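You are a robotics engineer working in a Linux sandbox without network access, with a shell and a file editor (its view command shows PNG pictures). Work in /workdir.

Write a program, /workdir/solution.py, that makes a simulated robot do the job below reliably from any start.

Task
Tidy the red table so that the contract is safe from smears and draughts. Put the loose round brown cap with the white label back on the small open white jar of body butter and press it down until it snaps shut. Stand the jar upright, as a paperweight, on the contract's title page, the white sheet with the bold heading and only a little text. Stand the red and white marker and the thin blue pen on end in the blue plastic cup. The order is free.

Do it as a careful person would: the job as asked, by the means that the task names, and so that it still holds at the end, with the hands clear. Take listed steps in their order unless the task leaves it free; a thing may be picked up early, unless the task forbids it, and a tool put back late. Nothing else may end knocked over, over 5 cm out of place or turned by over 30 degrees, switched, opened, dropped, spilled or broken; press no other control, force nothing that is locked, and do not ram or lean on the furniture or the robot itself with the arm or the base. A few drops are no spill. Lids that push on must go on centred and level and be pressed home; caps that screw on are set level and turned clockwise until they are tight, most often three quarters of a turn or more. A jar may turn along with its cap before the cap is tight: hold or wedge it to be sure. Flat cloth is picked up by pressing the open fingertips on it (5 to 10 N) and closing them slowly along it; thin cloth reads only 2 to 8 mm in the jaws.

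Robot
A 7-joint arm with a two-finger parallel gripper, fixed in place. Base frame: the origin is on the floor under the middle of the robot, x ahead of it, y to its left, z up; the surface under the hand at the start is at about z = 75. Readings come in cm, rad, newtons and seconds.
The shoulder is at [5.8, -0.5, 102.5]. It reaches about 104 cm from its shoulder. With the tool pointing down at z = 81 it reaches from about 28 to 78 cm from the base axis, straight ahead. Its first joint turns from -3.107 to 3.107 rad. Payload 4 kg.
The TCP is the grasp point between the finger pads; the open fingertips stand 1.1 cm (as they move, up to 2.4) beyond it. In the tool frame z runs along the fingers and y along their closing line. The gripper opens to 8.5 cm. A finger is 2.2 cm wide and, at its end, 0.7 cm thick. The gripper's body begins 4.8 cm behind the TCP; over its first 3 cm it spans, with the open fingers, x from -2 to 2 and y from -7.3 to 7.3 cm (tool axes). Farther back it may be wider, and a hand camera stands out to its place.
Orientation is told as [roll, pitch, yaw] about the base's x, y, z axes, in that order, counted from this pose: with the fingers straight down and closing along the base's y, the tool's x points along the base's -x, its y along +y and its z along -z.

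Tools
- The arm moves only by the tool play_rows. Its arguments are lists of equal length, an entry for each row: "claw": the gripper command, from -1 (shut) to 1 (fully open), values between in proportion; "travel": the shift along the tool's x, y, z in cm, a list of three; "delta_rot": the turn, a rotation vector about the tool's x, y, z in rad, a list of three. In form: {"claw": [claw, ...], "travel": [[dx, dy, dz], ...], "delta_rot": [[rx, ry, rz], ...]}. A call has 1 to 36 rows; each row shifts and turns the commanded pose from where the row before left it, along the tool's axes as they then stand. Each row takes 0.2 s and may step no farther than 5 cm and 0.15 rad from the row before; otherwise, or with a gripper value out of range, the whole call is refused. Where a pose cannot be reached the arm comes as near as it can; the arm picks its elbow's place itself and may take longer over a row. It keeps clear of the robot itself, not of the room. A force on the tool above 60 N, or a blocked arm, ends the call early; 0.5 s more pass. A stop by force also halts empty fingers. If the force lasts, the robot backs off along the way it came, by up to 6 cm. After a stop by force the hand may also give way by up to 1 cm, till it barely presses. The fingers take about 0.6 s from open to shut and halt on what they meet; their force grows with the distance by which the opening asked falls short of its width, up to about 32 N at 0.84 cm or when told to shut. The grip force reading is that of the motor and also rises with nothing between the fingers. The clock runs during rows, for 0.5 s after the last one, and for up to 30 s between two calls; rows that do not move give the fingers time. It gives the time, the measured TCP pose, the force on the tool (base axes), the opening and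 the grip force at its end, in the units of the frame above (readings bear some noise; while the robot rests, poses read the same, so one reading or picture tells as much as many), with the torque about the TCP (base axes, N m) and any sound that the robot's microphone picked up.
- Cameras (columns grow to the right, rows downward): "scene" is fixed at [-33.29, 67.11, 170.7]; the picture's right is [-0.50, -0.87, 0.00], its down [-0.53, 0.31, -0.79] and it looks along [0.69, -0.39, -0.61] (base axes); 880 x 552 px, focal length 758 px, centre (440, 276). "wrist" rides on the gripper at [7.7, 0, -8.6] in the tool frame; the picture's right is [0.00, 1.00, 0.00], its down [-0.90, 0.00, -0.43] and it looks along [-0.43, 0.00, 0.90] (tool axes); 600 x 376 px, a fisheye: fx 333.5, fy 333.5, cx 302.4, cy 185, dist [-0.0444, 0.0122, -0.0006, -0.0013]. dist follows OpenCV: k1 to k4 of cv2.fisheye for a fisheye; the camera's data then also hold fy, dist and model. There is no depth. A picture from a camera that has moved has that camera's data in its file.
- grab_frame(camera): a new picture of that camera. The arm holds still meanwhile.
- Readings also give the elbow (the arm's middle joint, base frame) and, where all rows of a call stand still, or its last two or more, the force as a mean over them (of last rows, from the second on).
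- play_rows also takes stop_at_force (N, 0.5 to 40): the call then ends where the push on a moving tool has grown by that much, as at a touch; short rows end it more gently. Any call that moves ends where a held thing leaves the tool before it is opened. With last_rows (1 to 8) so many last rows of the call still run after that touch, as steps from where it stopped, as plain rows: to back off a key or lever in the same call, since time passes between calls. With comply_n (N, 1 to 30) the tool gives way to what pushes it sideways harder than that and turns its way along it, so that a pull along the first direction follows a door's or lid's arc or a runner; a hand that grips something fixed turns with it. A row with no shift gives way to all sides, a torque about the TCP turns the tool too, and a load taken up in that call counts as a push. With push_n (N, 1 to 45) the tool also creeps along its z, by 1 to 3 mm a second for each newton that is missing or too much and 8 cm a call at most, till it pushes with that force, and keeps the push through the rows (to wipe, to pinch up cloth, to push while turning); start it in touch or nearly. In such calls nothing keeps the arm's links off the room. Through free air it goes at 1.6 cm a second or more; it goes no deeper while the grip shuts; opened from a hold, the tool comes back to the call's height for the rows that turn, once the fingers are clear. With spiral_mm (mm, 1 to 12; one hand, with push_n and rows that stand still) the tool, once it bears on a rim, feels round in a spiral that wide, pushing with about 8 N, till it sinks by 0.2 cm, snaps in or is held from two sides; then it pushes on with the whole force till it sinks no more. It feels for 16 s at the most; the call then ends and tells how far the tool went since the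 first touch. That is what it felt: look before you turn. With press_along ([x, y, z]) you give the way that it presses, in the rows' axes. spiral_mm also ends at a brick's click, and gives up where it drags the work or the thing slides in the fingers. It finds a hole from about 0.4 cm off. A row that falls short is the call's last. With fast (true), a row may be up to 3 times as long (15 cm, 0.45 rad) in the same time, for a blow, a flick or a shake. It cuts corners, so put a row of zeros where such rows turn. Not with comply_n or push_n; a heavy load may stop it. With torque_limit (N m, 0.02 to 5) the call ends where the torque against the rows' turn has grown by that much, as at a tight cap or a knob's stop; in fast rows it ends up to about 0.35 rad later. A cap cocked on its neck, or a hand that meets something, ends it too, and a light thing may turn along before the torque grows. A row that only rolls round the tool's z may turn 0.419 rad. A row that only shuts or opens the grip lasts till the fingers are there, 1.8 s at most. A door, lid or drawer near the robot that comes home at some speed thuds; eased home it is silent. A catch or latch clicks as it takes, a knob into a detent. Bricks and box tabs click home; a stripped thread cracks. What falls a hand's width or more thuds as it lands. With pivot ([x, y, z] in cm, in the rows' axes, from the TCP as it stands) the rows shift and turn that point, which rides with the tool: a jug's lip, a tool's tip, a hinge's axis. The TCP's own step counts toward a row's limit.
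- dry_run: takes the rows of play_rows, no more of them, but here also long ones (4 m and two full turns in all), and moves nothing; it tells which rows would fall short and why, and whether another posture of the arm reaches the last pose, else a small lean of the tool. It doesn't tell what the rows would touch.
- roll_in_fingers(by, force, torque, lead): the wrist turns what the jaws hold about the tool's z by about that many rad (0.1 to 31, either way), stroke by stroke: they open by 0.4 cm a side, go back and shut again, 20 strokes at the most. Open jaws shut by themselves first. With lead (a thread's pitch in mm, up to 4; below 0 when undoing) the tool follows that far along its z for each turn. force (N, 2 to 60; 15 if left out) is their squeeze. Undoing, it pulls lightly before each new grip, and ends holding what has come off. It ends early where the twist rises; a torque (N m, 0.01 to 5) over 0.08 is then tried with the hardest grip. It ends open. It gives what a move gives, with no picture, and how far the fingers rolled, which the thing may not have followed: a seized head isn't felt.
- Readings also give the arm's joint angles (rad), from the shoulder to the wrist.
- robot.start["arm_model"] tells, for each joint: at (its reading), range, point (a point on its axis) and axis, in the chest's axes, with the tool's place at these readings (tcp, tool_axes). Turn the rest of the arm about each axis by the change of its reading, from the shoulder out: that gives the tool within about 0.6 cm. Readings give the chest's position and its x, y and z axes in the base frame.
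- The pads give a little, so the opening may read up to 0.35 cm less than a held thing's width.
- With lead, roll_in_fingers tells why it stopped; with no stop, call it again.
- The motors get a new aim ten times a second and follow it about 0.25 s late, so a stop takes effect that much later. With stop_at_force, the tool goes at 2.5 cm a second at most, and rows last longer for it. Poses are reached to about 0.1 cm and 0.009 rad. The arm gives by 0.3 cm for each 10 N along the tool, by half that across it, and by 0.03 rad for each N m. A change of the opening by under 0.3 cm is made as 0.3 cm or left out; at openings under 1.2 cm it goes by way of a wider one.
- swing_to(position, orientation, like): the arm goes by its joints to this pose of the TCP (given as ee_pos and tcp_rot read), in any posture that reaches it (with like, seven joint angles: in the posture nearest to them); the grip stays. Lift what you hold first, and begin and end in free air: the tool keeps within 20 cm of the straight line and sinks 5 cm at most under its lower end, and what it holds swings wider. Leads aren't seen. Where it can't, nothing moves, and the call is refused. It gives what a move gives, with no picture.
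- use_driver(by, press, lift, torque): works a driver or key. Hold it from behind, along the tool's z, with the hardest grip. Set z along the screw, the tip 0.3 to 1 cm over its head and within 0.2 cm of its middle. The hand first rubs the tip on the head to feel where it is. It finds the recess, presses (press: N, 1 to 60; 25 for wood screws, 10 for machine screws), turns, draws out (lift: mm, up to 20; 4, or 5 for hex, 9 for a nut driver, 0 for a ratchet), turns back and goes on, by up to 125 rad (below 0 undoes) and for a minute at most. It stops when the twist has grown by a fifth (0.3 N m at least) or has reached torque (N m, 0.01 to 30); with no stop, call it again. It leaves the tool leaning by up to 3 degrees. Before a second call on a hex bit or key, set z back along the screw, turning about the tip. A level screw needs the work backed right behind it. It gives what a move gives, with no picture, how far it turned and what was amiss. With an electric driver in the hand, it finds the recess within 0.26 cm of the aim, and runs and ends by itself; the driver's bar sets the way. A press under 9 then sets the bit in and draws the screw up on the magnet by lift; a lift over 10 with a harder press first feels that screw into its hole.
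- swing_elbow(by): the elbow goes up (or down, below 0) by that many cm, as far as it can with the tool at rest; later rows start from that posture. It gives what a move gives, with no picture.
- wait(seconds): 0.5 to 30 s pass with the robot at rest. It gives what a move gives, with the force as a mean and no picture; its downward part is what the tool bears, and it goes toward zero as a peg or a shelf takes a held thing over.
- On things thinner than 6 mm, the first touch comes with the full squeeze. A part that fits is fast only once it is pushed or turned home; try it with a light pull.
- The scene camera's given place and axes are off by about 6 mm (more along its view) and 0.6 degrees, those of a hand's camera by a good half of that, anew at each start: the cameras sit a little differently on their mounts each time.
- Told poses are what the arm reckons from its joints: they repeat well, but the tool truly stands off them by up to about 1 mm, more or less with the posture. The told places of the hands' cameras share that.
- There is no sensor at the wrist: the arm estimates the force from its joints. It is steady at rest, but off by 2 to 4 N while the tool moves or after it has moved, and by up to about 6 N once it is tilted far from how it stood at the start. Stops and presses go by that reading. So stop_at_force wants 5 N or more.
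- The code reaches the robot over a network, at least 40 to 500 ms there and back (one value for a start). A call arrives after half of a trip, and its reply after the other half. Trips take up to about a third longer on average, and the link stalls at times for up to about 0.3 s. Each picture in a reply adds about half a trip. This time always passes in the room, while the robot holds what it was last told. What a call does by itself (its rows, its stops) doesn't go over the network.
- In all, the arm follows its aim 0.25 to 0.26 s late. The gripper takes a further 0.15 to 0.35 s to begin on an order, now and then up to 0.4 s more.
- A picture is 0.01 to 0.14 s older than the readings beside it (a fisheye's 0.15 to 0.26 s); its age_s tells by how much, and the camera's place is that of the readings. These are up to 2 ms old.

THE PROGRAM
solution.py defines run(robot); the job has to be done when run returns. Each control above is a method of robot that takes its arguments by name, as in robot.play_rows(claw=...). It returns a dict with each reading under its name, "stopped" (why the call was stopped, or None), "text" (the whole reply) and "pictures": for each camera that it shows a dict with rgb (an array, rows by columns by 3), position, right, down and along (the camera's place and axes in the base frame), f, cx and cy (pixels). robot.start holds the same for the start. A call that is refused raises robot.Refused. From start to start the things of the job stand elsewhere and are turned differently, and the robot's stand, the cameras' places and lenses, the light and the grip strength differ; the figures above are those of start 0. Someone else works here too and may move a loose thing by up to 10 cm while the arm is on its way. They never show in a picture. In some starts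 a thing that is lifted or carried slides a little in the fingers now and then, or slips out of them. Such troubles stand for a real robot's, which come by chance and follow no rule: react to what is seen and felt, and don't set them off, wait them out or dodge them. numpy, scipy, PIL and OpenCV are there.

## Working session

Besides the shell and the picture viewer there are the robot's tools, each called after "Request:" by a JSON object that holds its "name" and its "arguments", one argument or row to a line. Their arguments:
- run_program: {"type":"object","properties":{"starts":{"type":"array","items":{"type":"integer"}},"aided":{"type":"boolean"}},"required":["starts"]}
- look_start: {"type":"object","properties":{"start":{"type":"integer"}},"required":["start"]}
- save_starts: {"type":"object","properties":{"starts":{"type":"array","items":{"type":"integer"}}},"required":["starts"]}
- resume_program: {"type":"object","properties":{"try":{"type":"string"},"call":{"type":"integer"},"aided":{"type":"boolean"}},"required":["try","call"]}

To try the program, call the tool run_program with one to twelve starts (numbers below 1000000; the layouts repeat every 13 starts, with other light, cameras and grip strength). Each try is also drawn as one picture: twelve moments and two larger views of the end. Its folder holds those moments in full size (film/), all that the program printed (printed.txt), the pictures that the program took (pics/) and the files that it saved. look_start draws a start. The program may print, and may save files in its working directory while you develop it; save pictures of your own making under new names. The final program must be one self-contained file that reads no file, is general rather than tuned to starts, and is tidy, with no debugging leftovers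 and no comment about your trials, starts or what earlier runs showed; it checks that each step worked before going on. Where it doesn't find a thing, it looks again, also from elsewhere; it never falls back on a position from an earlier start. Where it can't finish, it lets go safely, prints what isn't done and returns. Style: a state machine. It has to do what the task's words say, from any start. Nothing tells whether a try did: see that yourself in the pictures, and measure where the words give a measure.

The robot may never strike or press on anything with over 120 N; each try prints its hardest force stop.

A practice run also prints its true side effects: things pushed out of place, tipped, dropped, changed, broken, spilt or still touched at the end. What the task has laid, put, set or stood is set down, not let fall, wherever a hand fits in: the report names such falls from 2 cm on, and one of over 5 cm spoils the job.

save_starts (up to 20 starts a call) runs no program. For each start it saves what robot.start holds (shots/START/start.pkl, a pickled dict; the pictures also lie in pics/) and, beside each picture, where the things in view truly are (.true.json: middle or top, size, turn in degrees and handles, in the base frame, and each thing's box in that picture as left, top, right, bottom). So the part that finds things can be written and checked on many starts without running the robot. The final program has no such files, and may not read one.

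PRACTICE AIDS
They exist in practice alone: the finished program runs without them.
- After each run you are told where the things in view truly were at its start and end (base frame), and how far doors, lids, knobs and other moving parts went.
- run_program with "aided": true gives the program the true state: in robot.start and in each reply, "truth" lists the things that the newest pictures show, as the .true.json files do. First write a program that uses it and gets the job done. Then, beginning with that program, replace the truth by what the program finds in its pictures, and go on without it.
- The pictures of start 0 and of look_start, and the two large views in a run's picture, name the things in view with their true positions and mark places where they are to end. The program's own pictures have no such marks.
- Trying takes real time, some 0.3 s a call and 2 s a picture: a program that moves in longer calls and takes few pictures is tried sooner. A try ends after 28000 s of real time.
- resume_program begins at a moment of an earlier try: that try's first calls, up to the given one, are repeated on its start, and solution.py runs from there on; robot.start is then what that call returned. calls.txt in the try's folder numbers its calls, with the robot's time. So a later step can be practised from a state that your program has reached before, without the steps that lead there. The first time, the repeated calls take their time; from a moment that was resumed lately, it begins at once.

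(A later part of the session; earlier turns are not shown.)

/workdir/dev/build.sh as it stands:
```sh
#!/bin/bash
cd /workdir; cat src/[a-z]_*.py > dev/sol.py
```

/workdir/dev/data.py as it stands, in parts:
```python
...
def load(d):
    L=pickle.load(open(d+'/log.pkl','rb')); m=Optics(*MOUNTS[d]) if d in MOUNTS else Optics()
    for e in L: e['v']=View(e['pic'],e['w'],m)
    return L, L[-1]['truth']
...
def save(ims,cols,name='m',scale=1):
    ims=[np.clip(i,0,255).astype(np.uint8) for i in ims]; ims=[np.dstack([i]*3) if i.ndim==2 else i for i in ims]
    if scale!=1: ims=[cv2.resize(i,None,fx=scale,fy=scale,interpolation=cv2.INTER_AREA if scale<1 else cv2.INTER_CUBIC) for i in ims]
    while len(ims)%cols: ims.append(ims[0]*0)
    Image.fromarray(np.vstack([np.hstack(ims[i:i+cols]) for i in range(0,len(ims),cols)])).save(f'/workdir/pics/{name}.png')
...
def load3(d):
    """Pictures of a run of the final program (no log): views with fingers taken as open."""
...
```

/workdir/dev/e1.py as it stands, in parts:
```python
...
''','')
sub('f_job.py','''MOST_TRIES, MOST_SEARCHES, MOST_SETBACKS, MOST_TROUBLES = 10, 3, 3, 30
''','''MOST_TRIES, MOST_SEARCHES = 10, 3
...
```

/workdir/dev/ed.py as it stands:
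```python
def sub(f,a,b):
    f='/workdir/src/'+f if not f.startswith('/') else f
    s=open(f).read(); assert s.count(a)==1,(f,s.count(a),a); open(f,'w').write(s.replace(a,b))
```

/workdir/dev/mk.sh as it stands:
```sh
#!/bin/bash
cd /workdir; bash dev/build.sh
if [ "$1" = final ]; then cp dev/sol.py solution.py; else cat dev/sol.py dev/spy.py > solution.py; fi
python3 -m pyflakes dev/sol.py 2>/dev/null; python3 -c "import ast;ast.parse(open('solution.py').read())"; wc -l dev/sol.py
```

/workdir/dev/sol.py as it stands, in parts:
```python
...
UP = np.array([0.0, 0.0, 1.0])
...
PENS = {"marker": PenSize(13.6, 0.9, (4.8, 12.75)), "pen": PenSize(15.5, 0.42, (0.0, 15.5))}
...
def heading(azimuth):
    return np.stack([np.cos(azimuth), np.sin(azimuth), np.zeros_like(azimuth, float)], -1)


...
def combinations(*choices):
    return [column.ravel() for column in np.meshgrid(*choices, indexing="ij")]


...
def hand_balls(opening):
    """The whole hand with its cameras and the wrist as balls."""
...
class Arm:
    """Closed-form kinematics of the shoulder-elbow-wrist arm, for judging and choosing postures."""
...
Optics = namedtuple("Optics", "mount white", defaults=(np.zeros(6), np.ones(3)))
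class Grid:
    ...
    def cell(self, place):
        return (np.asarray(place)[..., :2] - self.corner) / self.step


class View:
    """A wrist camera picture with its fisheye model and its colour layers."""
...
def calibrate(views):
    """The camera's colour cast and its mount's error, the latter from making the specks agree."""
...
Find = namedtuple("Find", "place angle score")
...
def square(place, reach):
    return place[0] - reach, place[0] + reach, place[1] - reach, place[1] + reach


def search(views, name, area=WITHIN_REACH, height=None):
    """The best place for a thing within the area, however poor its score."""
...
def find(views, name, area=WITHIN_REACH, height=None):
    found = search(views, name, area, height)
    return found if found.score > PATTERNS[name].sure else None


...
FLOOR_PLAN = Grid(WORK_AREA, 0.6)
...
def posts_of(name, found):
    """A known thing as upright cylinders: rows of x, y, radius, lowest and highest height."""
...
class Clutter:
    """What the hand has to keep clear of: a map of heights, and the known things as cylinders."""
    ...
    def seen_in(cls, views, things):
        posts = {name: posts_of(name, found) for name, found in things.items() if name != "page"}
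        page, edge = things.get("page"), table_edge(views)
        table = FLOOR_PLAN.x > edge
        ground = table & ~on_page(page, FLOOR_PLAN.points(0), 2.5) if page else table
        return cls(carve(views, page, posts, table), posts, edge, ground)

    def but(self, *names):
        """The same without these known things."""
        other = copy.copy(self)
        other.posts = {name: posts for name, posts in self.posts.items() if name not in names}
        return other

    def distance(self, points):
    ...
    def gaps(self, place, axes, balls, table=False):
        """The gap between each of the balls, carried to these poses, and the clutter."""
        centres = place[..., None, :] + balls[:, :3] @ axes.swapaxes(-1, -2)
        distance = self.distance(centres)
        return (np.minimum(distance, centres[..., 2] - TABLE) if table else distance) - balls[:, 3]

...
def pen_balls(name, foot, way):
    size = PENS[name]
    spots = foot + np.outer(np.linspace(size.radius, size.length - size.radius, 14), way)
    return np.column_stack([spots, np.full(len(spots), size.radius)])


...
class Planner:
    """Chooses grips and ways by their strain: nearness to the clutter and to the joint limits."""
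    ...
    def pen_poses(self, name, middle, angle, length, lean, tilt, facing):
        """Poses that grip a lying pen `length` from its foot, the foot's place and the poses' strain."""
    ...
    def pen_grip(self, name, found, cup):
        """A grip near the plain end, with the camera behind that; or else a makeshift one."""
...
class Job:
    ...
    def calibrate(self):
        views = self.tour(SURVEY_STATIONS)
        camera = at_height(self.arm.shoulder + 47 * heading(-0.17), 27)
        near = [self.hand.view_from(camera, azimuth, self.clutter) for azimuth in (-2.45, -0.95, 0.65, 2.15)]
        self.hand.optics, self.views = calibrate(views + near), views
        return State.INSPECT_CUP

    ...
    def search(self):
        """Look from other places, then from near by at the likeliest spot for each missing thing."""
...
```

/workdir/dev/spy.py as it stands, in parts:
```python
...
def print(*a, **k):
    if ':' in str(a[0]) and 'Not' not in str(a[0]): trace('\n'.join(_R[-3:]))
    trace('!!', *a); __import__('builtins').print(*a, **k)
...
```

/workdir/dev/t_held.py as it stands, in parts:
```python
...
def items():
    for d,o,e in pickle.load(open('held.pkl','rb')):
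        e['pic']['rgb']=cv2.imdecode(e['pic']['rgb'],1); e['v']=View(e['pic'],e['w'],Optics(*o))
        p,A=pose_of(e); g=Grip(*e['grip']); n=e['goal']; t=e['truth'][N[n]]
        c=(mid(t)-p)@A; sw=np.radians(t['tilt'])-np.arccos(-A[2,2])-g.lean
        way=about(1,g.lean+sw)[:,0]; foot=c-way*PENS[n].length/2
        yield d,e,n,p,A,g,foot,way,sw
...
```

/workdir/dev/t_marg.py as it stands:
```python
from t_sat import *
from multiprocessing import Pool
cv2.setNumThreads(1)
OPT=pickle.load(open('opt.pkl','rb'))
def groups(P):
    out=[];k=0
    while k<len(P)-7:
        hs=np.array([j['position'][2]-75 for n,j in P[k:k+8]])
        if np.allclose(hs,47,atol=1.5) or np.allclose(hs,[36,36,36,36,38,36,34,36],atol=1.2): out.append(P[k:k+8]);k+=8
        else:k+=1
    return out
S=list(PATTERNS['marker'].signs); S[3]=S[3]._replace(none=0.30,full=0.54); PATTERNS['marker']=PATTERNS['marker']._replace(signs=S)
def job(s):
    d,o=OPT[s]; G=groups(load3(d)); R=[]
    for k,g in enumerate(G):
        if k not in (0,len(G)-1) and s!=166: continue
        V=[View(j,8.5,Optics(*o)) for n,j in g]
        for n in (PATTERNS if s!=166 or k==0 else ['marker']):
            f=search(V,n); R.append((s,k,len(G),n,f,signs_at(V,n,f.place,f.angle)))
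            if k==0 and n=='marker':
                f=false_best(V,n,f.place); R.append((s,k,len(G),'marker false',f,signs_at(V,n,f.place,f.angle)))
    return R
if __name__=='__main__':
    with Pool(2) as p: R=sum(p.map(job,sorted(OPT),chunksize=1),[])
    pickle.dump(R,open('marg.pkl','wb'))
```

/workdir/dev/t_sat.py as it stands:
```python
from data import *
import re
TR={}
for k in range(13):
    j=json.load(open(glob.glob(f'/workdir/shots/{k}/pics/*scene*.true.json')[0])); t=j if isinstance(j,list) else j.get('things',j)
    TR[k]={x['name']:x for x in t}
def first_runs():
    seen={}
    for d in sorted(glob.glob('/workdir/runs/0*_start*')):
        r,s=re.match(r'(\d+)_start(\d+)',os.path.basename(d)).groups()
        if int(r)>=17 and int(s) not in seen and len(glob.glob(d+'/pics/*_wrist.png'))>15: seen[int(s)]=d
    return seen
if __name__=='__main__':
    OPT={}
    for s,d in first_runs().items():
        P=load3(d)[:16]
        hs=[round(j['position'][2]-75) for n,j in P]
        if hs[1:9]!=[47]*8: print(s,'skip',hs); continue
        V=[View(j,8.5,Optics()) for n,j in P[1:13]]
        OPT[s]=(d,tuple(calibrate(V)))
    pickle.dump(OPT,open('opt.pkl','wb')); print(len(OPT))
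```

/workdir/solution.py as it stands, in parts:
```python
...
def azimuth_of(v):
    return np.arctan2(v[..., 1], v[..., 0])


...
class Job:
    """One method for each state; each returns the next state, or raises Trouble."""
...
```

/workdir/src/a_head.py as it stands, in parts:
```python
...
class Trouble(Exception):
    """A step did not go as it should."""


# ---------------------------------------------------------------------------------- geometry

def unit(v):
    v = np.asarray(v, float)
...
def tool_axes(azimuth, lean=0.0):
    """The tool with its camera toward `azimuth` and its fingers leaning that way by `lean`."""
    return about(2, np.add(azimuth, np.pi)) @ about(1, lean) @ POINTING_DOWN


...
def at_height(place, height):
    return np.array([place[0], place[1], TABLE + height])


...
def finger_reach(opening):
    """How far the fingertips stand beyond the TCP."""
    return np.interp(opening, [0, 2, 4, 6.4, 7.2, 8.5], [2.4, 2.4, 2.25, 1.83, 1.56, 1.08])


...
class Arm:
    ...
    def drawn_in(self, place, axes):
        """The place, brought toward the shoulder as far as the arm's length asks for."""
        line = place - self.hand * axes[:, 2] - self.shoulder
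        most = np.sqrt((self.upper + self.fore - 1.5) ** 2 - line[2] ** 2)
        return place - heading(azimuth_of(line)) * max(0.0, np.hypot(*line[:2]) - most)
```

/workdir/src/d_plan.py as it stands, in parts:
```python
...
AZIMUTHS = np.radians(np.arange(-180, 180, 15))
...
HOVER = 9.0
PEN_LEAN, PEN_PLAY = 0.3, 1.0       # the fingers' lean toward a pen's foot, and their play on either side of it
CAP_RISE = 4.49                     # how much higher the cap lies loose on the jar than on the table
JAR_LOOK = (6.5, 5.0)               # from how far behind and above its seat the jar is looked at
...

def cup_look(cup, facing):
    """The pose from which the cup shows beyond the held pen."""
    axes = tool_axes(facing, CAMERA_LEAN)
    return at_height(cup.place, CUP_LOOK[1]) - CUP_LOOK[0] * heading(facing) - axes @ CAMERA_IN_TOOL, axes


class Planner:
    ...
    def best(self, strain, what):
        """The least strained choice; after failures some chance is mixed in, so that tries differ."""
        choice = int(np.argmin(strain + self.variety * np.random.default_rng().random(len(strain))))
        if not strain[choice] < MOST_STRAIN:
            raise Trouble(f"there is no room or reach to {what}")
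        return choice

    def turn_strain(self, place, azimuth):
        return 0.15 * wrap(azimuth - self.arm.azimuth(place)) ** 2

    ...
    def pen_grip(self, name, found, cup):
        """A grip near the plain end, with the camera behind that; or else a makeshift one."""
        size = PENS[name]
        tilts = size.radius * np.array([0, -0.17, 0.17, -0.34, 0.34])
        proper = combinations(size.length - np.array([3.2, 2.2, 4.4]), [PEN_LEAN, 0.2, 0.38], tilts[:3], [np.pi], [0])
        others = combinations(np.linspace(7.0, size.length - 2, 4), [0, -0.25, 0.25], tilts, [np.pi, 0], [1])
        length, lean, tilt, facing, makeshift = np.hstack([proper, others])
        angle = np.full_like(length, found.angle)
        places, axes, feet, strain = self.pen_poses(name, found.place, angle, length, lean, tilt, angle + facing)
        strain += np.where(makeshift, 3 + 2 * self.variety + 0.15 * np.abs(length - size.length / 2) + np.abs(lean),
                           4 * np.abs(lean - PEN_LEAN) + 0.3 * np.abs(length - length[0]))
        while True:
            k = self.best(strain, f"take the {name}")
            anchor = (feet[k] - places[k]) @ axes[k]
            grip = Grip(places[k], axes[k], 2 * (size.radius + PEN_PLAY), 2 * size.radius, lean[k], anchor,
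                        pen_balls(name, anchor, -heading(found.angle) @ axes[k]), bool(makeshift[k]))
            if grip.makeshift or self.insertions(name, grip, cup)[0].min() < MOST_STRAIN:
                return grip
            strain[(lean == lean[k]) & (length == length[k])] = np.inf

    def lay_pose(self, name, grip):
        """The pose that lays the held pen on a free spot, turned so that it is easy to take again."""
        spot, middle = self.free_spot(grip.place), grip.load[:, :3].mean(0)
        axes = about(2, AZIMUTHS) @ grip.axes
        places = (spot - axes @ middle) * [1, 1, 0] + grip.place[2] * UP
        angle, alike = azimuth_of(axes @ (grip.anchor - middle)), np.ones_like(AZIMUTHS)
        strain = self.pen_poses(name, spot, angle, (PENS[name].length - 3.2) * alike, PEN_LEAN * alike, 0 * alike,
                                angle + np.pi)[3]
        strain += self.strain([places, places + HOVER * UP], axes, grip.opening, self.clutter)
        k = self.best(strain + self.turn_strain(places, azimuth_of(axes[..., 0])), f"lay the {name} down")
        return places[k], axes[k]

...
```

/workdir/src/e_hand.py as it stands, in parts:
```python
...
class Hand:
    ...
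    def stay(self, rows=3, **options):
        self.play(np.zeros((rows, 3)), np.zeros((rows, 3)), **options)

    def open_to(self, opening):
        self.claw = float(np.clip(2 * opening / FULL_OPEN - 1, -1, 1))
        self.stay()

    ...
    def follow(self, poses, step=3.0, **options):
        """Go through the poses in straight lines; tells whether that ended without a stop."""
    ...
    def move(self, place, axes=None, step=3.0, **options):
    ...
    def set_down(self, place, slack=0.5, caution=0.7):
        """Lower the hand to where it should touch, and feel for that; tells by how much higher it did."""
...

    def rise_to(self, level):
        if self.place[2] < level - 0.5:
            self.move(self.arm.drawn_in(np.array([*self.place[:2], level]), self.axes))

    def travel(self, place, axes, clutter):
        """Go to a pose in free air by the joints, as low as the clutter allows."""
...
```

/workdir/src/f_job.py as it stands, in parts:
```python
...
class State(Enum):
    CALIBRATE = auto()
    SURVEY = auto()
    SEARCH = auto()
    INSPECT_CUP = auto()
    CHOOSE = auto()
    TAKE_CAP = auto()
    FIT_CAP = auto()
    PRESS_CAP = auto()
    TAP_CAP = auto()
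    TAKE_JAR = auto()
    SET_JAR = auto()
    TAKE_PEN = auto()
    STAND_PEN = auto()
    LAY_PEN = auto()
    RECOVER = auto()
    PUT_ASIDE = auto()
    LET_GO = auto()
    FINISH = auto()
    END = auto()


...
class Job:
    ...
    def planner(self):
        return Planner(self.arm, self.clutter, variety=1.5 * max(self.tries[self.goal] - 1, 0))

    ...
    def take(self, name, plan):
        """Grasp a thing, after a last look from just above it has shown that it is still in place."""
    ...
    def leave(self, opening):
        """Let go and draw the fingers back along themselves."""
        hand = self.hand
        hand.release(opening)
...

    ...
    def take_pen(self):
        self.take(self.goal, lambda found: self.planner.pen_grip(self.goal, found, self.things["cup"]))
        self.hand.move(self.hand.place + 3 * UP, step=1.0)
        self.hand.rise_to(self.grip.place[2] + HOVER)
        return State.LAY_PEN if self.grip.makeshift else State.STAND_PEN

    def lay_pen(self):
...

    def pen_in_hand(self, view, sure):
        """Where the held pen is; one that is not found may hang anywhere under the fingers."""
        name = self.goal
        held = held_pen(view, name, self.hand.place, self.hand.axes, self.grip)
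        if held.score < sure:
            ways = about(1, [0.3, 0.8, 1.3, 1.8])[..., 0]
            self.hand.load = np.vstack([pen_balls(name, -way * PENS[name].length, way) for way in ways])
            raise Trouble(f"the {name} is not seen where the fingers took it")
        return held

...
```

View /workdir/pics/m.png

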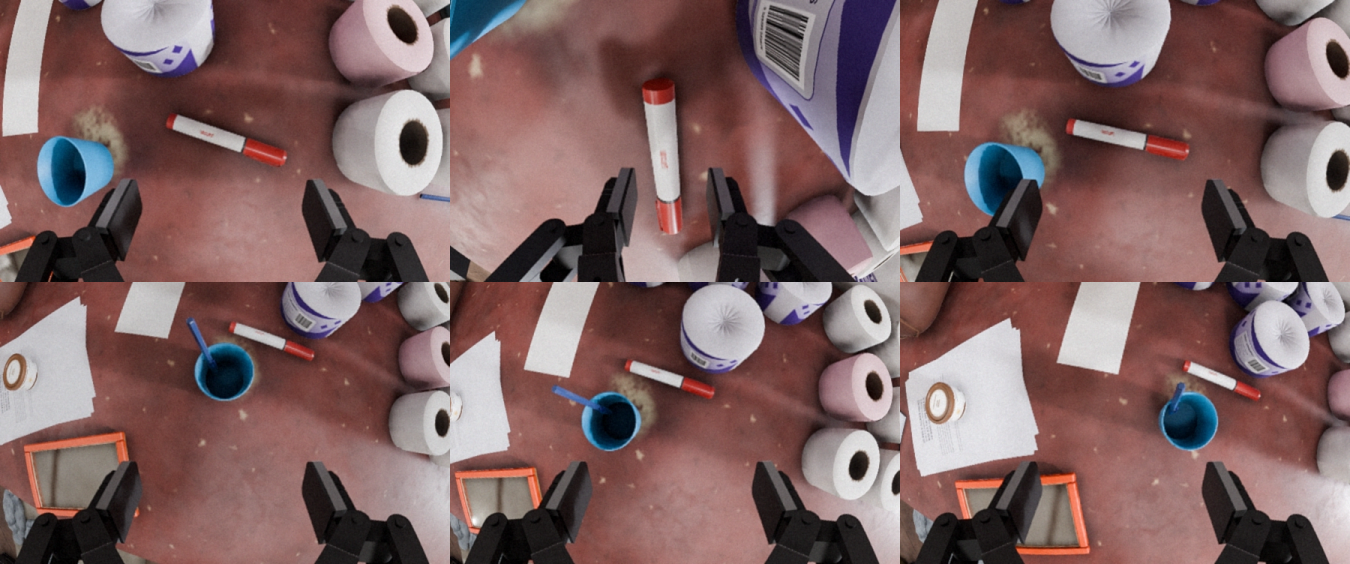

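```bash
cd /workdir/dev; cat t_plan.py | head -50; sed -n '/^19[0-9] /,/^2[0-1][0-9] /p' ../runs/034_start178/calls.txt | head -0; python3 - <<'EOF'
from data import *
P=load3('034_start178')
V=[View(j,8.5,Optics()) for n,j in P[1:13]]; opt=calibrate(V)
V=[View(j,8.5,opt) for n,j in P[60:68]]; C=[View(j,8.5,opt) for n,j in P[68:71]]
th={n:find(V,n) for n in('page','shut jar','marker','pen')}; th['cup']=find(C,'cup',square(C[0].place,22))
print(th)
cl=Clutter.seen_in(V,th); pickle.dump((cl,th),open('c178.pkl','wb'))
a=FLOOR_PLAN.cell([66,-4]).astype(int); b=FLOOR_PLAN.cell([90,24]).astype(int)
H=cl.heights[a[0]:b[0]:2,a[1]:b[1]][::-1,::-1]
for i,r in enumerate(H): print('%3.0f'%FLOOR_PLAN.x[a[0]:b[0]:2,0][::-1][i],''.join('.123456789ABC'[int(h)] for h in r))
ims=[j['rgb'] for n,j in P[56:60]]; save(ims,4,scale=0.55)
EOF
```

```text
from data import *
st=pickle.load(open('/workdir/shots/0/start.pkl','rb')); A=Arm(st); ims=[]
for d in RUNS:
    L,T=load(d); V=tagged(L,'survey'); F={k:Find(*v) for k,v in pickle.load(open(d+'/scene.pkl','rb'))[0].items()}
    C=Clutter.seen_in(V,F); out=f'{d[-3:]}'; t=time.time()
    P=Planner(A,C); im=cv2.resize(np.dstack([P.tops()*20+40*(FLOOR_PLAN.x>C.edge)]*3).clip(0,255).astype(np.uint8),None,fx=1.6,fy=1.6,interpolation=0)
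    def route(g,p,R,level,col):
        global out
        w=P.carriage(g,(np.array([*g.place[:2],level or p[2]]),g.axes),(p,R)); q=np.array([x[0] for x in w])
        cv2.polylines(im,[(FLOOR_PLAN.cell(q)[:,::-1]*1.6).astype(np.int32)],False,col,1)
        out+=f' | top{q[:,2].max()-75:.0f} room{A.room(q,np.array([x[1] for x in w])).min():.2f}'
    try:
        seat=at_height(F['open jar'].place,5.41); g=P.round_grip('cap',F['cap'],seat,[0,.1,.2])
        P.clutter=C=C.but('cap'); p,R=P.round_pose(g,seat,6.5); route(g,p-6.5*heading(azimuth_of(R[:,0]))+1.5*UP,R,None,(255,200,0))
        P.clutter=C=C.but('open jar'); top=at_height(F['page'].place,5.3); g=P.round_grip('shut jar',F['open jar'],top,[.35,.5,.2,.65])
        p,R=P.round_pose(g,top); route(g,p+3.1*UP,R,None,(0,255,0))
        for n in PENS:
            g=P.pen_grip(n,F[n],F['cup'])
            if g.makeshift:
                P.clutter=C=C.but(n); p,R=P.lay_pose(n,g); m=p+R@g.load[:,:3].mean(0); f=Find(at_height(m,0),azimuth_of(p+R@g.anchor-m),1); out+=' MAKESHIFT'
                g=P.pen_grip(n,f,F['cup'])
            P.clutter=C=C.but(n); I=P.insertion(n,g,F['cup']); way=I.axes@unit(g.load[-1,:3]-g.load[0,:3])
            route(g,*cup_look(F['cup'],I.facing),g.place[2]+HOVER,(255,0,0) if n=='marker' else (80,140,255))
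            C.posts[n]=posts_of(n,Standing(I.seat+I.axes@g.anchor,way,1))
    except Trouble as e: out+=' TROUBLE '+str(e)
    print(out, round(time.time()-t,1)); ims.append(im[::-1,::-1])
save(ims,4)
{'page': Find(place=array([61.2, 53.7, 75. ]), angle=np.float64(2.015855286053451), score=1.1515445119165817), 'shut jar': Find(place=array([60.94, 53.98, 75.  ]), angle=0.0, score=1.1154846773251699), 'marker': Find(place=array([75.57, 10.34, 75.  ]), angle=np.float64(4.633849164044945), score=1.0666346334065364), 'pen': Find(place=array([ 60.48, -35.93,  75.  ]), angle=np.float64(4.502949470145371), score=0.8840396152925619), 'cup': Find(place=array([67.77, 15.55, 75.  ]), angle=0.0, score=1.1719805469386966)}
 88 ........................CCCCCCCCCCC86..........
 87 ........................8CCCCCCCCCCBA83........
 86 .......................9BCCCCCCCCCCCCC9........
 85 ......................9ABCCCCCCCCCCCCCA9.......
 84 ......................ABBCCCCCCCCCCCCBAA3......
 82 ......................ABBCCCCCCCCCCCCBAA3......
 81 ......................7ABBCCCCCCCCCCCBA9.......
 80 ........................ABCCCCCCCCCCBA7........
 79 ..........................ABCCCCCCCB9..........
 78 ...............................................
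 76 ...............................................
 75 ...............................................
 74 .........11111111..............................
 73 .........111111111.............................
 72 ...............................................
 70 ...............................................
 69 ...............................................
 68 ...............................................
 67 ...............................................
 66 ...............................................
```

View /workdir/pics/m.png

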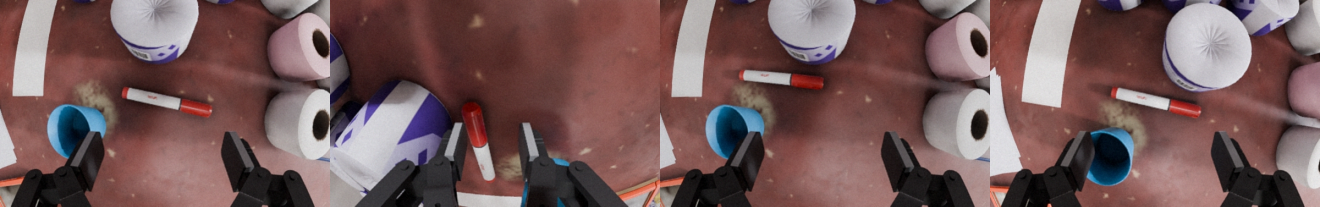

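```bash
cd /workdir/dev; cat > t_tight.py <<'EOF'
from data import *
st=pickle.load(open('/workdir/shots/9/start.pkl','rb')); A=Arm(st)
cl,th=pickle.load(open('c178.pkl','rb')); P=Planner(A,cl); f=th['marker']; n='marker'
for tl in ([0,-.15,.15,-.3,.3],[-.45,.45],[-.6,.6]):
  for L in ([7,8.5,10,11.6],[12.6],[1.5,3,5]):
    length,lean,tilt,facing=combinations(L,[0,-.25,.25,.5,-.5],tl,[np.pi,0]); ang=np.full_like(length,f.angle)
    pl,ax,feet,s=P.pen_poses(n,f.place,ang,length,lean,tilt,ang+facing); k=np.argmin(s)
    gap=cl.but(n).gaps(pl,ax,hand_balls(3.8)).min(-1); gap=np.where(np.isfinite(s),gap,-9); j=np.argmax(gap)
    print(tl,L,'strain %.0f'%s[k],length[k],lean[k],tilt[k],facing[k].round(1),'gap %.2f'%gap[k],'| best gap %.2f'%gap[j],length[j],lean[j],tilt[j],facing[j].round(1),'%.0f'%s[j])
EOF
python3 t_tight.py
```

```text
[0, -0.15, 0.15, -0.3, 0.3] [7, 8.5, 10, 11.6] strain 98 8.5 -0.25 0.3 3.1 gap -0.39 | best gap -0.39 8.5 -0.25 0.3 3.1 98
[0, -0.15, 0.15, -0.3, 0.3] [12.6] strain 106 12.6 -0.5 0.3 0.0 gap -0.54 | best gap -0.54 12.6 -0.5 0.3 0.0 106
[0, -0.15, 0.15, -0.3, 0.3] [1.5, 3, 5] strain 148 5.0 0.25 0.3 3.1 gap -0.95 | best gap -0.80 5.0 -0.25 0.15 0.0 271
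[-0.45, 0.45] [7, 8.5, 10, 11.6] strain 19 7.0 -0.25 0.45 3.1 gap 0.24 | best gap 0.24 7.0 -0.25 0.45 3.1 19
[-0.45, 0.45] [12.6] strain 156 12.6 -0.5 0.45 0.0 gap -0.71 | best gap -0.71 12.6 -0.5 0.45 0.0 156
[-0.45, 0.45] [1.5, 3, 5] strain 37 1.5 -0.5 0.45 3.1 gap 0.14 | best gap 0.14 1.5 0.5 0.45 0.0 37
[-0.6, 0.6] [7, 8.5, 10, 11.6] strain 8 7.0 -0.5 0.6 3.1 gap 0.66 | best gap 0.78 7.0 -0.25 0.6 3.1 10
[-0.6, 0.6] [12.6] strain 197 12.6 -0.5 0.6 0.0 gap -0.77 | best gap -0.77 12.6 -0.5 0.6 0.0 197
[-0.6, 0.6] [1.5, 3, 5] strain 9 1.5 -0.5 0.6 3.1 gap 0.81 | best gap 0.81 1.5 0.5 0.6 0.0 9
```

```bash
cd /workdir/dev; cat > mk_scenes.py <<'EOF'
from t_marg import *
def job(s):
    d,o=OPT[s]; V=[View(j,8.5,Optics(*o)) for n,j in load3(d)[1:9]]
    th={n:search(V,n) for n in ('page','cap','open jar','cup','marker','pen')}
    cl=Clutter.seen_in(V,th)
    return s%13,(cl.heights,cl.edge,cl.ground,{k:tuple(v) for k,v in th.items()})
if __name__=='__main__':
    with Pool(2) as p: pickle.dump(dict(p.map(job,range(143,156))),open('scenes.pkl','wb'))
EOF
OMP_NUM_THREADS=1 python3 mk_scenes.py
cat > t_mc.py <<'EOF'
from data import *
from multiprocessing import Pool
SC=pickle.load(open('scenes.pkl','rb'))
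def scene(k):
    h,edge,ground,th=SC[k]; th={n:Find(*v) for n,v in th.items()}
    th['shut jar']=th['page']; posts={n:posts_of(n,th[n]) for n in('shut jar','cup','marker','pen')}
    return Arm(pickle.load(open(f'/workdir/shots/{k}/start.pkl','rb'))),Clutter(h,posts,edge,ground),th
def samples(k,n,count,cl,th):
    rng=np.random.default_rng(k*7+len(n)); out=[]
    while len(out)<count:
        f=th[n]; g=Find(f.place+rng.uniform(3,10)*heading(rng.uniform(0,7)),f.angle+rng.uniform(-.6,.6),1)
        b=pen_balls(n,g.place+PENS[n].radius*UP+heading(g.angle)*PENS[n].length/2,-heading(g.angle))
        if (cl.but(n).distance(b[:,:3]+0.8*UP)-b[:,3]).min()>0.4 and b[:,0].min()>cl.edge: out.append(g)
    return out
def job(k):
    A,cl,th=scene(k); R=[]
    for n in PENS:
        c=cl.but('marker') if n=='pen' else cl
        for g in samples(k,n,25,c,th):
            try: r='makeshift' if Planner(A,c).pen_grip(n,g,th['cup']).makeshift else 'ok'
            except Trouble: r='fail'
            R.append((k,n,tuple(g),r))
    return R
if __name__=='__main__':
    with Pool(2) as p: R=sum(p.map(job,range(13)),[])
    pickle.dump(R,open('mc.pkl','wb'))
    for n in PENS:
        print(n,Counter(r[3] for r in R if r[1]==n),[sum(r[3]=='fail' for r in R if r[1]==n and r[0]==k) for k in range(13)])
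EOF
time OMP_NUM_THREADS=1 python3 t_mc.py
```

```text
marker Counter({'ok': 235, 'makeshift': 85, 'fail': 5}) [0, 0, 1, 0, 0, 3, 0, 1, 0, 0, 0, 0, 0]
pen Counter({'ok': 286, 'makeshift': 37, 'fail': 2}) [0, 0, 0, 0, 0, 0, 0, 0, 0, 2, 0, 0, 0]
real	0m26.933s
user	0m47.019s
sys	0m0.532s
```

```bash
cd /workdir/dev; python3 - <<'EOF'
from ed import sub
sub('a_head.py','''    """A step did not go as it should."""
''','''    """A step did not go as it should."""


class NoRoom(Trouble):
    """No pose was found for a step."""
''')
sub('d_plan.py','raise Trouble(f"there is no room or reach to {what}")','raise NoRoom(f"there is no room or reach to {what}")')
sub('d_plan.py','''def cup_look(cup, facing):''','''def pen_holds(name):
    """Ways to hold a pen: columns of length from its foot, lean, tilt, facing and whether that is makeshift."""
    size = PENS[name]
    tilts = size.radius * np.array([0, -0.17, 0.17, -0.34, 0.34])
    proper = combinations(size.length - np.array([3.2, 2.2, 4.4]), [PEN_LEAN, 0.2, 0.38], tilts[:3], [np.pi], [0])
    others = combinations(np.linspace(7.0, size.length - 2, 4), [0, -0.25, 0.25], tilts, [np.pi, 0], [1])
    return np.hstack([proper, others])


def cup_look(cup, facing):''')
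sub('d_plan.py','''        tilts = size.radius * np.array([0, -0.17, 0.17, -0.34, 0.34])
        proper = combinations(size.length - np.array([3.2, 2.2, 4.4]), [PEN_LEAN, 0.2, 0.38], tilts[:3], [np.pi], [0])
        others = combinations(np.linspace(7.0, size.length - 2, 4), [0, -0.25, 0.25], tilts, [np.pi, 0], [1])
        length, lean, tilt, facing, makeshift = np.hstack([proper, others])
''','''        length, lean, tilt, facing, makeshift = pen_holds(name)
''')
sub('d_plan.py','''    def lay_pose(self, name, grip):''','''    def drag_strain(self, name, found, shift):
        """The strain of sliding a lying pen that far along itself, and of taking it there."""
        size, way = PENS[name], heading(found.angle)
        length, lean, tilt, facing, _ = pen_holds(name)
        angle, middle = np.full_like(length, found.angle), found.place + way * shift
        track = found.place + 2.2 * UP + np.outer(np.sign(shift) * (size.length / 2 + np.arange(abs(shift))), way)
        rubbing = (size.radius - self.clutter.but(name).distance(track)).clip(0)
        overhang = max(self.clutter.edge + 2 - track[:, 0].min(), 0)
        taking = self.pen_poses(name, middle, angle, length, lean, tilt, angle + facing)[3].min()
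        return taking + 20 * (rubbing ** 2).sum() + 20 * overhang + 0.3 * abs(shift)

    def pen_drag(self, name, found):
        """The pose that sets the shut fingertips on a hemmed-in pen, and the shift along it that frees it."""
        way = heading(found.angle)
        shift, spot, lean, azimuth = combinations(DRAGS, [0, -2, 2, -4, 4, -6, 6], [0, 0.18, 0.35], AZIMUTHS)
        axes = tool_axes(azimuth, lean)
        top = at_height(found.place, 2 * PENS[name].radius)
        places, shifts = top + np.outer(spot, way) - axes[..., 2] * finger_reach(0.0), np.outer(shift, way)
        stops = [places + 4 * UP, places, places + shifts / 2, places + shifts, places + shifts - 5 * axes[..., 2]]
        strain = self.strain(stops, axes, 0.0, self.clutter.but(name)) + self.turn_strain(places, azimuth)
        strain += np.repeat([self.drag_strain(name, found, drag) for drag in DRAGS], len(shift) // len(DRAGS))
        k = self.best(strain + 0.3 * np.abs(spot - 2 * np.sign(shift)) + 3 * lean, f"take or drag the {name}")
        return places[k], axes[k], shifts[k]

    def lay_pose(self, name, grip):''')
sub('d_plan.py','''CAP_RISE = 4.49''','''DRAGS = (-12, -8, -4, 4, 8, 12)     # how far a hemmed-in pen may be drawn along itself
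CAP_RISE = 4.49''')
sub('f_job.py','''    LAY_PEN = auto()
''','''    LAY_PEN = auto()
    DRAG_PEN = auto()
''')
sub('f_job.py','''        self.take(self.goal, lambda found: self.planner.pen_grip(self.goal, found, self.things["cup"]))
''','''        try:
            self.take(self.goal, lambda found: self.planner.pen_grip(self.goal, found, self.things["cup"]))
        except NoRoom:
            return State.DRAG_PEN
''')
sub('f_job.py','''    def pen_in_hand(self, view, sure):''','''    def drag_pen(self):
        """Draw a pen along itself, under the shut fingertips, to where there is room to take it."""
        hand = self.hand
        place, axes, shift = self.planner.pen_drag(self.goal, self.things[self.goal])
        hand.open_to(0.0)
        hand.travel(self.arm.drawn_in(place + HOVER * UP, axes), axes, self.clutter)
        hand.move(place + 3 * UP, axes, stop_at_force=10)
        if abs(hand.set_down(place)) > 0.7:
            raise Trouble(f"the fingertips did not come to lie on the {self.goal}")
        hand.wipe(shift, 6)
        self.leave(0.0)
        return State.SURVEY

    def pen_in_hand(self, view, sure):''')
sub('e_hand.py','''    def rise_to(self, level):''','''    def wipe(self, shift, force):
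        """Shift the hand while it pushes down."""
        push = {"push_n": force, "press_along": (-UP @ self.axes).tolist()}
        self.stay(5, **push)
        self.follow([(self.place + shift, self.axes)], 0.4, **push)

    def rise_to(self, level):''')
EOF
cat > t_mc2.py <<'EOF'
from t_mc import *
def job(k):
    A,cl,th=scene(k); R=[]; rng=np.random.default_rng(k)
    for n in PENS:
        c=cl.but('marker') if n=='pen' else cl; got=0
        while got<16:
            p=th[n].place+(th['cup'].place-th[n].place)*rng.uniform(0,1)+rng.uniform(0,9)*heading(rng.uniform(0,7)); g=Find(p,rng.uniform(0,6.3),1)
            b=pen_balls(n,g.place+PENS[n].radius*UP+heading(g.angle)*PENS[n].length/2,-heading(g.angle))
            gap=(c.but(n).distance(b[:,:3]+0.8*UP)-b[:,3]).min()
            if not -0.3<gap<1.2 or b[:,0].min()<c.edge: continue
            got+=1; P=Planner(A,c)
            try: P.pen_grip(n,g,th['cup']); r='ok'
            except NoRoom:
                try:
                    pl,ax,sh=P.pen_drag(n,g); P.pen_grip(n,g._replace(place=g.place+sh),th['cup']); r='drag'
                except NoRoom: r='fail'
            R.append((k,n,tuple(g),r))
    return R
if __name__=='__main__':
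    cl,th=pickle.load(open('c178.pkl','rb')); P=Planner(scene(9)[0],cl); t=time.time(); pl,ax,sh=P.pen_drag('marker',th['marker']); print(pl,ax[:,0],ax[:,2],sh,time.time()-t,[cl.but('marker').gaps(pl+sh*s,ax,hand_balls(0)).min().round(2) for s in np.linspace(0,1,7)])
    for k,n,g,r in pickle.load(open('mc.pkl','rb')):
        if r=='fail':
            A,c,t=scene(k); P=Planner(A,c.but('marker'))
            try: print(k,n,g[0][:2],P.pen_drag(n,Find(*g))[2])
            except NoRoom: print(k,n,g[0][:2],round(np.degrees(g[1])),'no')
    with Pool(2) as p: R=sum(p.map(job,range(13)),[])
    for n in PENS: print(n,Counter(r[3] for r in R if r[1]==n))
    print([(r[0],r[1],r[2][0][:2].round().tolist(),round(np.degrees(r[2][1]))) for r in R if r[3]=='fail'])
EOF
time OMP_NUM_THREADS=1 python3 t_mc2.py
```

```text
[75.    8.46 79.16] [ 0.95 -0.25  0.18] [ 0.17 -0.05 -0.98] [ -0.94 -11.96   0.  ] 0.9563794136047363 [np.float64(1.56), np.float64(1.19), np.float64(1.33), np.float64(1.47), np.float64(1.6), np.float64(1.76), np.float64(2.22)]
2 marker [81.04 -5.13] [-1.03  3.86 -0.  ]
5 marker [ 76.44 -11.6 ] [3.54 1.87 0.  ]
5 marker [ 77.29 -11.43] 14 no
5 marker [ 77.13 -11.92] [-3.99 -0.28 -0.  ]
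7 marker [ 65.52 -15.46] [3.78 1.32 0.  ]
9 pen [ 61.62 -33.15] [-0.03 -8.    0.  ]
9 pen [ 62.08 -31.86] [-1.83 11.86 -0.  ]
marker Counter({'ok': 188, 'drag': 18, 'fail': 2})
pen Counter({'ok': 194, 'drag': 14})
[(2, 'marker', [86.0, 12.0], 180), (2, 'marker', [87.0, 13.0], 98)]
real	0m35.620s
user	0m57.717s
sys	0m0.569s
```

```bash
cd /workdir; python3 - <<'EOF'
import pickle
for k in (0,1,5,9): print(k,pickle.load(open(f'/workdir/shots/{k}/start.pkl','rb'))['ee_pos'])
EOF
cat > dev/drag.py <<'EOF'

_run = run
def run(robot):
    global DRAGS
    DRAGS = (-8, 8)
    seen = Counter(); pg = Planner.pen_grip; pd = Planner.pen_drag
    def pen_grip(s, name, found, cup):
        seen[name] += 1; print('at', name, found.place[:2].round(1), round(np.degrees(found.angle)))
        if seen[name] <= 2: raise NoRoom('forced')
        raise SystemError
    def pen_drag(s, name, found):
        r = pd(s, name, found); print('   drag', r[2][:2].round(1), 'lean %.2f' % np.arccos(-r[1][2, 2]), 'az', round(np.degrees(azimuth_of(r[1][:, 0])))); return r
    Planner.pen_grip, Planner.pen_drag = pen_grip, pen_drag
    Job.undone = lambda s: [n for n in PENS if seen[n] < 2] or [print('finally', [(n, s.things[n].place[:2].round(1), round(np.degrees(s.things[n].angle))) for n in PENS if n in s.things]), []][1]
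    _run(robot)
EOF
bash dev/mk.sh; cat dev/drag.py >> solution.py
```

```text
0 [49.21, -30.27, 98.64]
1 [44.49, 11.61, 107.22]
5 [54.19, -4.36, 98.16]
9 [50.91, -19.12, 101.61]
1551 dev/sol.py
```

Request:
{"name": "run_program", "arguments": {
  "starts": [0,9,5],
  "aided": true
}}

```text
start 0: the program ran to its end; ended at 466 s after 242 calls; force stops 0; side effects: none; picture: runs/035_start0/film.png
truly, at the start (base frame, cm): body butter jar middle [51.4, 16.7, 77.5], turned 169.0 degrees; title contract sheet middle [60.2, 53.5, 75.1], its own corners [[57.9, 35.5, 75.1], [76.4, 45.3, 75.1], [62.5, 71.5, 75.1], [44.0, 61.7, 75.0]], 100% lying open; marker pen middle [65.0, -2.8, 75.9], turned -74.0 degrees; cup blue top [67.1, 12.2, 75.9], turned -47.0 degrees; pen middle [55.5, -7.9, 75.4], turned 101.0 degrees; plain toilet roll middle [69.0, -31.0, 79.9], turned 0.0 degrees; plain toilet roll middle [70.0, -19.0, 79.9], turned -150.0 degrees; plain toilet roll middle [81.0, -32.0, 79.9], turned 70.0 degrees; jar cap middle [47.0, -1.0, 75.5], turned 0.0 degrees; plain toilet roll middle [82.0, -19.5, 79.9], turned -80.0 degrees; roll wrapper turntable middle [79.0, -54.0, 80.7], turned to 0.0 degrees (shut 0.0, open 360.0)
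truly, at the end (base frame, cm): body butter jar middle [51.4, 16.7, 77.5], turned 169.0 degrees; title contract sheet middle [60.2, 53.5, 75.1], its own corners [[57.9, 35.5, 75.1], [76.4, 45.3, 75.1], [62.5, 71.5, 75.1], [44.0, 61.7, 75.0]], 100% lying open; marker pen middle [65.9, -2.6, 75.9], turned -74.0 degrees; cup blue top [67.1, 12.2, 75.9], turned -47.0 degrees; pen middle [55.3, -8.3, 75.4], turned 91.0 degrees; plastic cup middle [67.1, 12.2, 78.8], turned -47.0 degrees; wrapped toilet roll middle [83.0, 5.0, 79.9], turned -15.0 degrees; mirror middle [45.8, 36.8, 76.1], turned 22.0 degrees; jar cap middle [47.0, -1.0, 75.5], turned 0.0 degrees; tissue strip middle [87.0, 31.5, 75.0], its own corners [[72.2, 26.1, 75.0], [102.2, 27.1, 75.0], [101.8, 36.9, 75.0], [71.8, 35.9, 75.0]], 100% lying open; wrapped toilet roll middle [95.0, 19.0, 79.9], turned -40.0 degrees; wrapped toilet roll middle [95.0, 7.0, 79.9], turned -65.0 degrees; middle contract sheet middle [60.6, 53.7, 75.1], its own corners [[57.0, 35.9, 75.1], [76.2, 44.4, 75.1], [64.2, 71.5, 75.0], [45.0, 63.0, 75.0]], 100% lying open; last contract sheet middle [61.2, 54.0, 75.0], its own corners [[60.5, 35.8, 75.0], [78.1, 47.3, 75.0], [61.9, 72.2, 75.0], [44.3, 60.7, 75.0]], 100% lying open; plain toilet roll middle [70.0, -19.0, 79.9], turned -150.0 degrees
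truly, parts that move: roll wrapper turntable turns from 0 (shut) to 360 (open) degrees: 0 at the start, 0 to 0 on the way, 0 at the end
at marker [65.2 -2.6] 284
   drag [-1.9  7.8] lean 0.00 az 45
at marker [63.4  4.7] 288
   drag [ 2.5 -7.6] lean 0.00 az -45
at pen [55.5 -7.7] 101
   drag [-1.5  7.9] lean 0.00 az 0
at pen [54.7 -7.5] 96
   drag [ 0.8 -8. ] lean 0.00 az -75
finally [('marker', array([66.2, -2.4]), 284), ('pen', array([55.4, -8.2]), 91)]
finally [('marker', array([66.2, -2.4]), 284), ('pen', array([55.4, -8.2]), 91)]
end 242 465.1 cpu 53

start 9: the program ran to its end; ended at 433 s after 244 calls; force stops 0; side effects: none; picture: runs/035_start9/film.png
truly, at the start (base frame, cm): body butter jar middle [49.1, 13.5, 77.5], turned -35.0 degrees; title contract sheet middle [60.2, 53.5, 75.1], its own corners [[57.9, 35.5, 75.1], [76.4, 45.3, 75.1], [62.5, 71.5, 75.1], [44.0, 61.7, 75.0]], 100% lying open; marker pen middle [70.5, -1.3, 75.9], turned -110.0 degrees; cup blue top [67.7, 15.5, 75.9], turned -12.0 degrees; pen middle [60.0, -37.8, 75.4], turned -102.0 degrees; plain toilet roll middle [70.0, -19.0, 79.9], turned -150.0 degrees; plain toilet roll middle [69.0, -31.0, 79.9], turned 0.0 degrees; jar cap middle [47.0, -1.0, 75.5], turned 0.0 degrees; plain toilet roll middle [82.0, -19.5, 79.9], turned -80.0 degrees; plain toilet roll middle [81.0, -32.0, 79.9], turned 70.0 degrees
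truly, at the end (base frame, cm): body butter jar middle [49.1, 13.5, 77.5], turned -35.0 degrees; title contract sheet middle [60.2, 53.5, 75.1], its own corners [[57.9, 35.5, 75.1], [76.4, 45.3, 75.1], [62.5, 71.5, 75.1], [44.0, 61.7, 75.0]], 100% lying open; marker pen middle [70.8, -1.2, 75.9], turned -110.0 degrees; cup blue top [67.7, 15.5, 75.9], turned -12.0 degrees; pen middle [61.2, -48.0, 75.5], turned -82.0 degrees; plastic cup middle [67.7, 15.5, 78.8], turned -12.0 degrees; mirror middle [45.8, 36.8, 76.1], turned 22.0 degrees; wrapped toilet roll middle [83.0, 5.0, 79.9], turned -15.0 degrees; tissue strip middle [87.0, 31.5, 75.0], its own corners [[72.2, 26.1, 75.0], [102.2, 27.1, 75.0], [101.8, 36.9, 75.0], [71.8, 35.9, 75.0]], 100% lying open; jar cap middle [47.0, -1.0, 75.5], turned 0.0 degrees; wrapped toilet roll middle [95.0, 19.0, 79.9], turned -40.0 degrees; middle contract sheet middle [60.6, 53.7, 75.1], its own corners [[57.0, 35.9, 75.1], [76.2, 44.4, 75.1], [64.2, 71.5, 75.0], [45.0, 63.0, 75.0]], 100% lying open; last contract sheet middle [61.2, 54.0, 75.0], its own corners [[60.5, 35.8, 75.0], [78.1, 47.3, 75.0], [61.9, 72.2, 75.0], [44.3, 60.7, 75.0]], 100% lying open; wrapped toilet roll middle [95.0, 7.0, 79.9], turned -65.0 degrees
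truly, parts that move: roll wrapper turntable turns from 0 (shut) to 360 (open) degrees: 0 at the start, 0 to 0 on the way, 0 at the end; roll wrapper crank turns from 0 (shut) to 360 (open) degrees: 0 at the start, 0 to 0 on the way, 0 at the end
at marker [70.7 -1.1] 249
   drag [-2.9 -7.5] lean 0.18 az -45
at marker [68.1 -8.4] 249
   drag [2.9 7.5] lean 0.00 az -30
at pen [ 60.1 -37.7] 258
   drag [-1.7 -7.8] lean 0.00 az -75
DRAG_PEN: the fingertips did not come to lie on the pen
at pen [ 62.  -46.1] 262
   drag [-1.1 -7.9] lean 0.35 az -45
finally [('marker', array([71. , -0.9]), 249), ('pen', array([ 61.3, -47.8]), 278)]
finally [('marker', array([71. , -0.9]), 249), ('pen', array([ 61.3, -47.8]), 278)]
end 244 432.8 cpu 51

start 5: the program ran to its end; ended at 405 s after 245 calls; force stops 0; side effects: none; picture: runs/035_start5/film.png
truly, at the start (base frame, cm): body butter jar middle [59.5, -1.0, 77.5], turned 111.0 degrees; title contract sheet middle [55.2, 53.5, 75.1], its own corners [[52.9, 35.5, 75.1], [71.4, 45.3, 75.1], [57.5, 71.5, 75.1], [39.0, 61.7, 75.0]], 100% lying open; marker pen middle [74.7, -7.6, 75.9], turned 4.0 degrees; cup blue top [60.8, 20.0, 75.9], turned 75.0 degrees; pen middle [44.7, -37.0, 75.4], turned -84.0 degrees; plain toilet roll middle [65.0, -19.0, 79.9], turned -150.0 degrees; jar cap middle [42.0, -1.0, 75.5], turned 0.0 degrees; wrapped toilet roll middle [78.0, 5.0, 79.9], turned -15.0 degrees; plastic cup middle [60.8, 20.0, 78.8], turned 75.0 degrees; plain toilet roll middle [77.0, -19.5, 79.9], turned -80.0 degrees; plain toilet roll middle [64.0, -31.0, 79.9], turned 0.0 degrees; plain toilet roll middle [76.0, -32.0, 79.9], turned 70.0 degrees; wrapped toilet roll middle [90.0, -5.0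, 79.9], turned -90.0 degrees; wrapped toilet roll middle [90.0, 7.0, 79.9], turned -65.0 degrees; plain toilet roll middle [90.0, -19.0, 79.9], turned -10.0 degrees
truly, at the end (base frame, cm): body butter jar middle [59.5, -1.0, 77.5], turned 111.0 degrees; title contract sheet middle [55.2, 53.5, 75.1], its own corners [[52.9, 35.5, 75.1], [71.4, 45.3, 75.1], [57.5, 71.5, 75.1], [39.0, 61.7, 75.0]], 100% lying open; marker pen middle [60.0, -8.8, 75.9], turned 4.0 degrees; cup blue top [60.8, 20.0, 75.9], turned 75.0 degrees; pen middle [45.7, -44.7, 75.5], turned -44.0 degrees; plastic cup middle [60.8, 20.0, 78.8], turned 75.0 degrees; mirror middle [40.8, 36.8, 76.1], turned 22.0 degrees; middle contract sheet middle [55.6, 53.7, 75.1], its own corners [[52.0, 35.9, 75.1], [71.2, 44.4, 75.1], [59.2, 71.5, 75.0], [40.0, 63.0, 75.0]], 100% lying open; last contract sheet middle [56.2, 54.0, 75.0], its own corners [[55.5, 35.8, 75.0], [73.1, 47.3, 75.0], [56.9, 72.2, 75.0], [39.3, 60.7, 75.0]], 100% lying open; tissue strip middle [82.0, 31.5, 75.0], its own corners [[67.2, 26.1, 75.0], [97.2, 27.1, 75.0], [96.8, 36.9, 75.0], [66.8, 35.9, 75.0]], 100% lying open; wrapped toilet roll middle [78.0, 5.0, 79.9], turned -15.0 degrees; jar cap middle [42.0, -1.0, 75.5], turned 0.0 degrees; wrapped toilet roll middle [90.0, 19.0, 79.9], turned -40.0 degrees
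truly, parts that move: roll wrapper turntable turns from 0 (shut) to 360 (open) degrees: 0 at the start, 0 to 0 on the way, 0 at the end; roll wrapper crank turns from 0 (shut) to 360 (open) degrees: 0 at the start, 0 to 0 on the way, 0 at the end
at marker [74.6 -7.3] 3
   drag [-8.  -0.4] lean 0.00 az 45
at marker [67.3 -7.8] 4
   drag [-8.  -0.6] lean 0.00 az 75
at pen [ 44.8 -36.9] 275
   drag [ 0.7 -8. ] lean 0.00 az -45
at pen [ 39.4 -40.1] 320
   drag [ 6.1 -5.1] lean 0.00 az -45
finally [('marker', array([59.9, -8.5]), 3), ('pen', array([ 45.6, -44.6]), 317)]
finally [('marker', array([59.9, -8.5]), 3), ('pen', array([ 45.6, -44.6]), 317)]
end 245 405.1 cpu 50
```

```bash
cd /workdir; for s in 0 9 5; do grep -h "call\|set_down\|   drag\|DRAG" runs/035_start$s/trace.txt | grep -v stock | cut -c1-110 | tail -9; echo; done; grep -n "pen" runs/035_start0/printed.txt | head -0
```

```text
!!    drag [ 2.5 -7.6] lean 0.00 az -45
   call 105 218.5 play_rows [64.07, 2.75, 79.13] w 0.0 F [0.0, -0.3, 0.3] in row 16: the force on the tool cha
   set_down -0.07
!!    drag [-1.5  7.9] lean 0.00 az 0
   call 154 309.7 play_rows [55.14, -5.85, 78.17] w 0.0 F [-1.0, -0.1, 1.9] in row 14: the force on the tool c
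   set_down -0.07
!!    drag [ 0.8 -8. ] lean 0.00 az -75
   call 202 401.3 play_rows [55.02, -9.53, 78.14] w 0.0 F [-2.4, 0.9, 0.5] in row 14: the force on the tool ch
   set_down -0.10

   call 105 204.3 play_rows [68.89, -6.53, 79.09] w 0.0 F [1.6, -2.8, 0.7] in row 16: the force on the tool ch
   set_down -0.11
!!    drag [-1.7 -7.8] lean 0.00 az -75
   call 155 293.4 play_rows [59.65, -39.6, 77.4] w 0.0 F [0.8, -1.0, 1.2] in row 22: the force on the tool cha
   set_down -0.84
!! DRAG_PEN: the fingertips did not come to lie on the pen
!!    drag [-1.1 -7.9] lean 0.35 az -45
   call 203 374.8 play_rows [61.21, -47.49, 78.33] w 0.0 F [0.5, -1.7, 0.8] in row 15: the force on the tool c
   set_down 0.24

!!    drag [-8.  -0.6] lean 0.00 az 75
   call 106 191.5 play_rows [65.45, -7.96, 79.09] w 0.0 F [0.8, 1.3, -0.5] in row 15: the force on the tool ch
   set_down -0.11
!!    drag [ 0.7 -8. ] lean 0.00 az -45
   call 156 273.9 play_rows [44.98, -38.89, 78.19] w 0.0 F [0.6, 0.4, -1.5] in row 15: the force on the tool c
   set_down -0.05
!!    drag [ 6.1 -5.1] lean 0.00 az -45
   call 205 353.6 play_rows [40.93, -41.38, 78.47] w 0.0 F [0.3, 0.2, -1.0] in row 12: the force on the tool c
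   set_down 0.23
```

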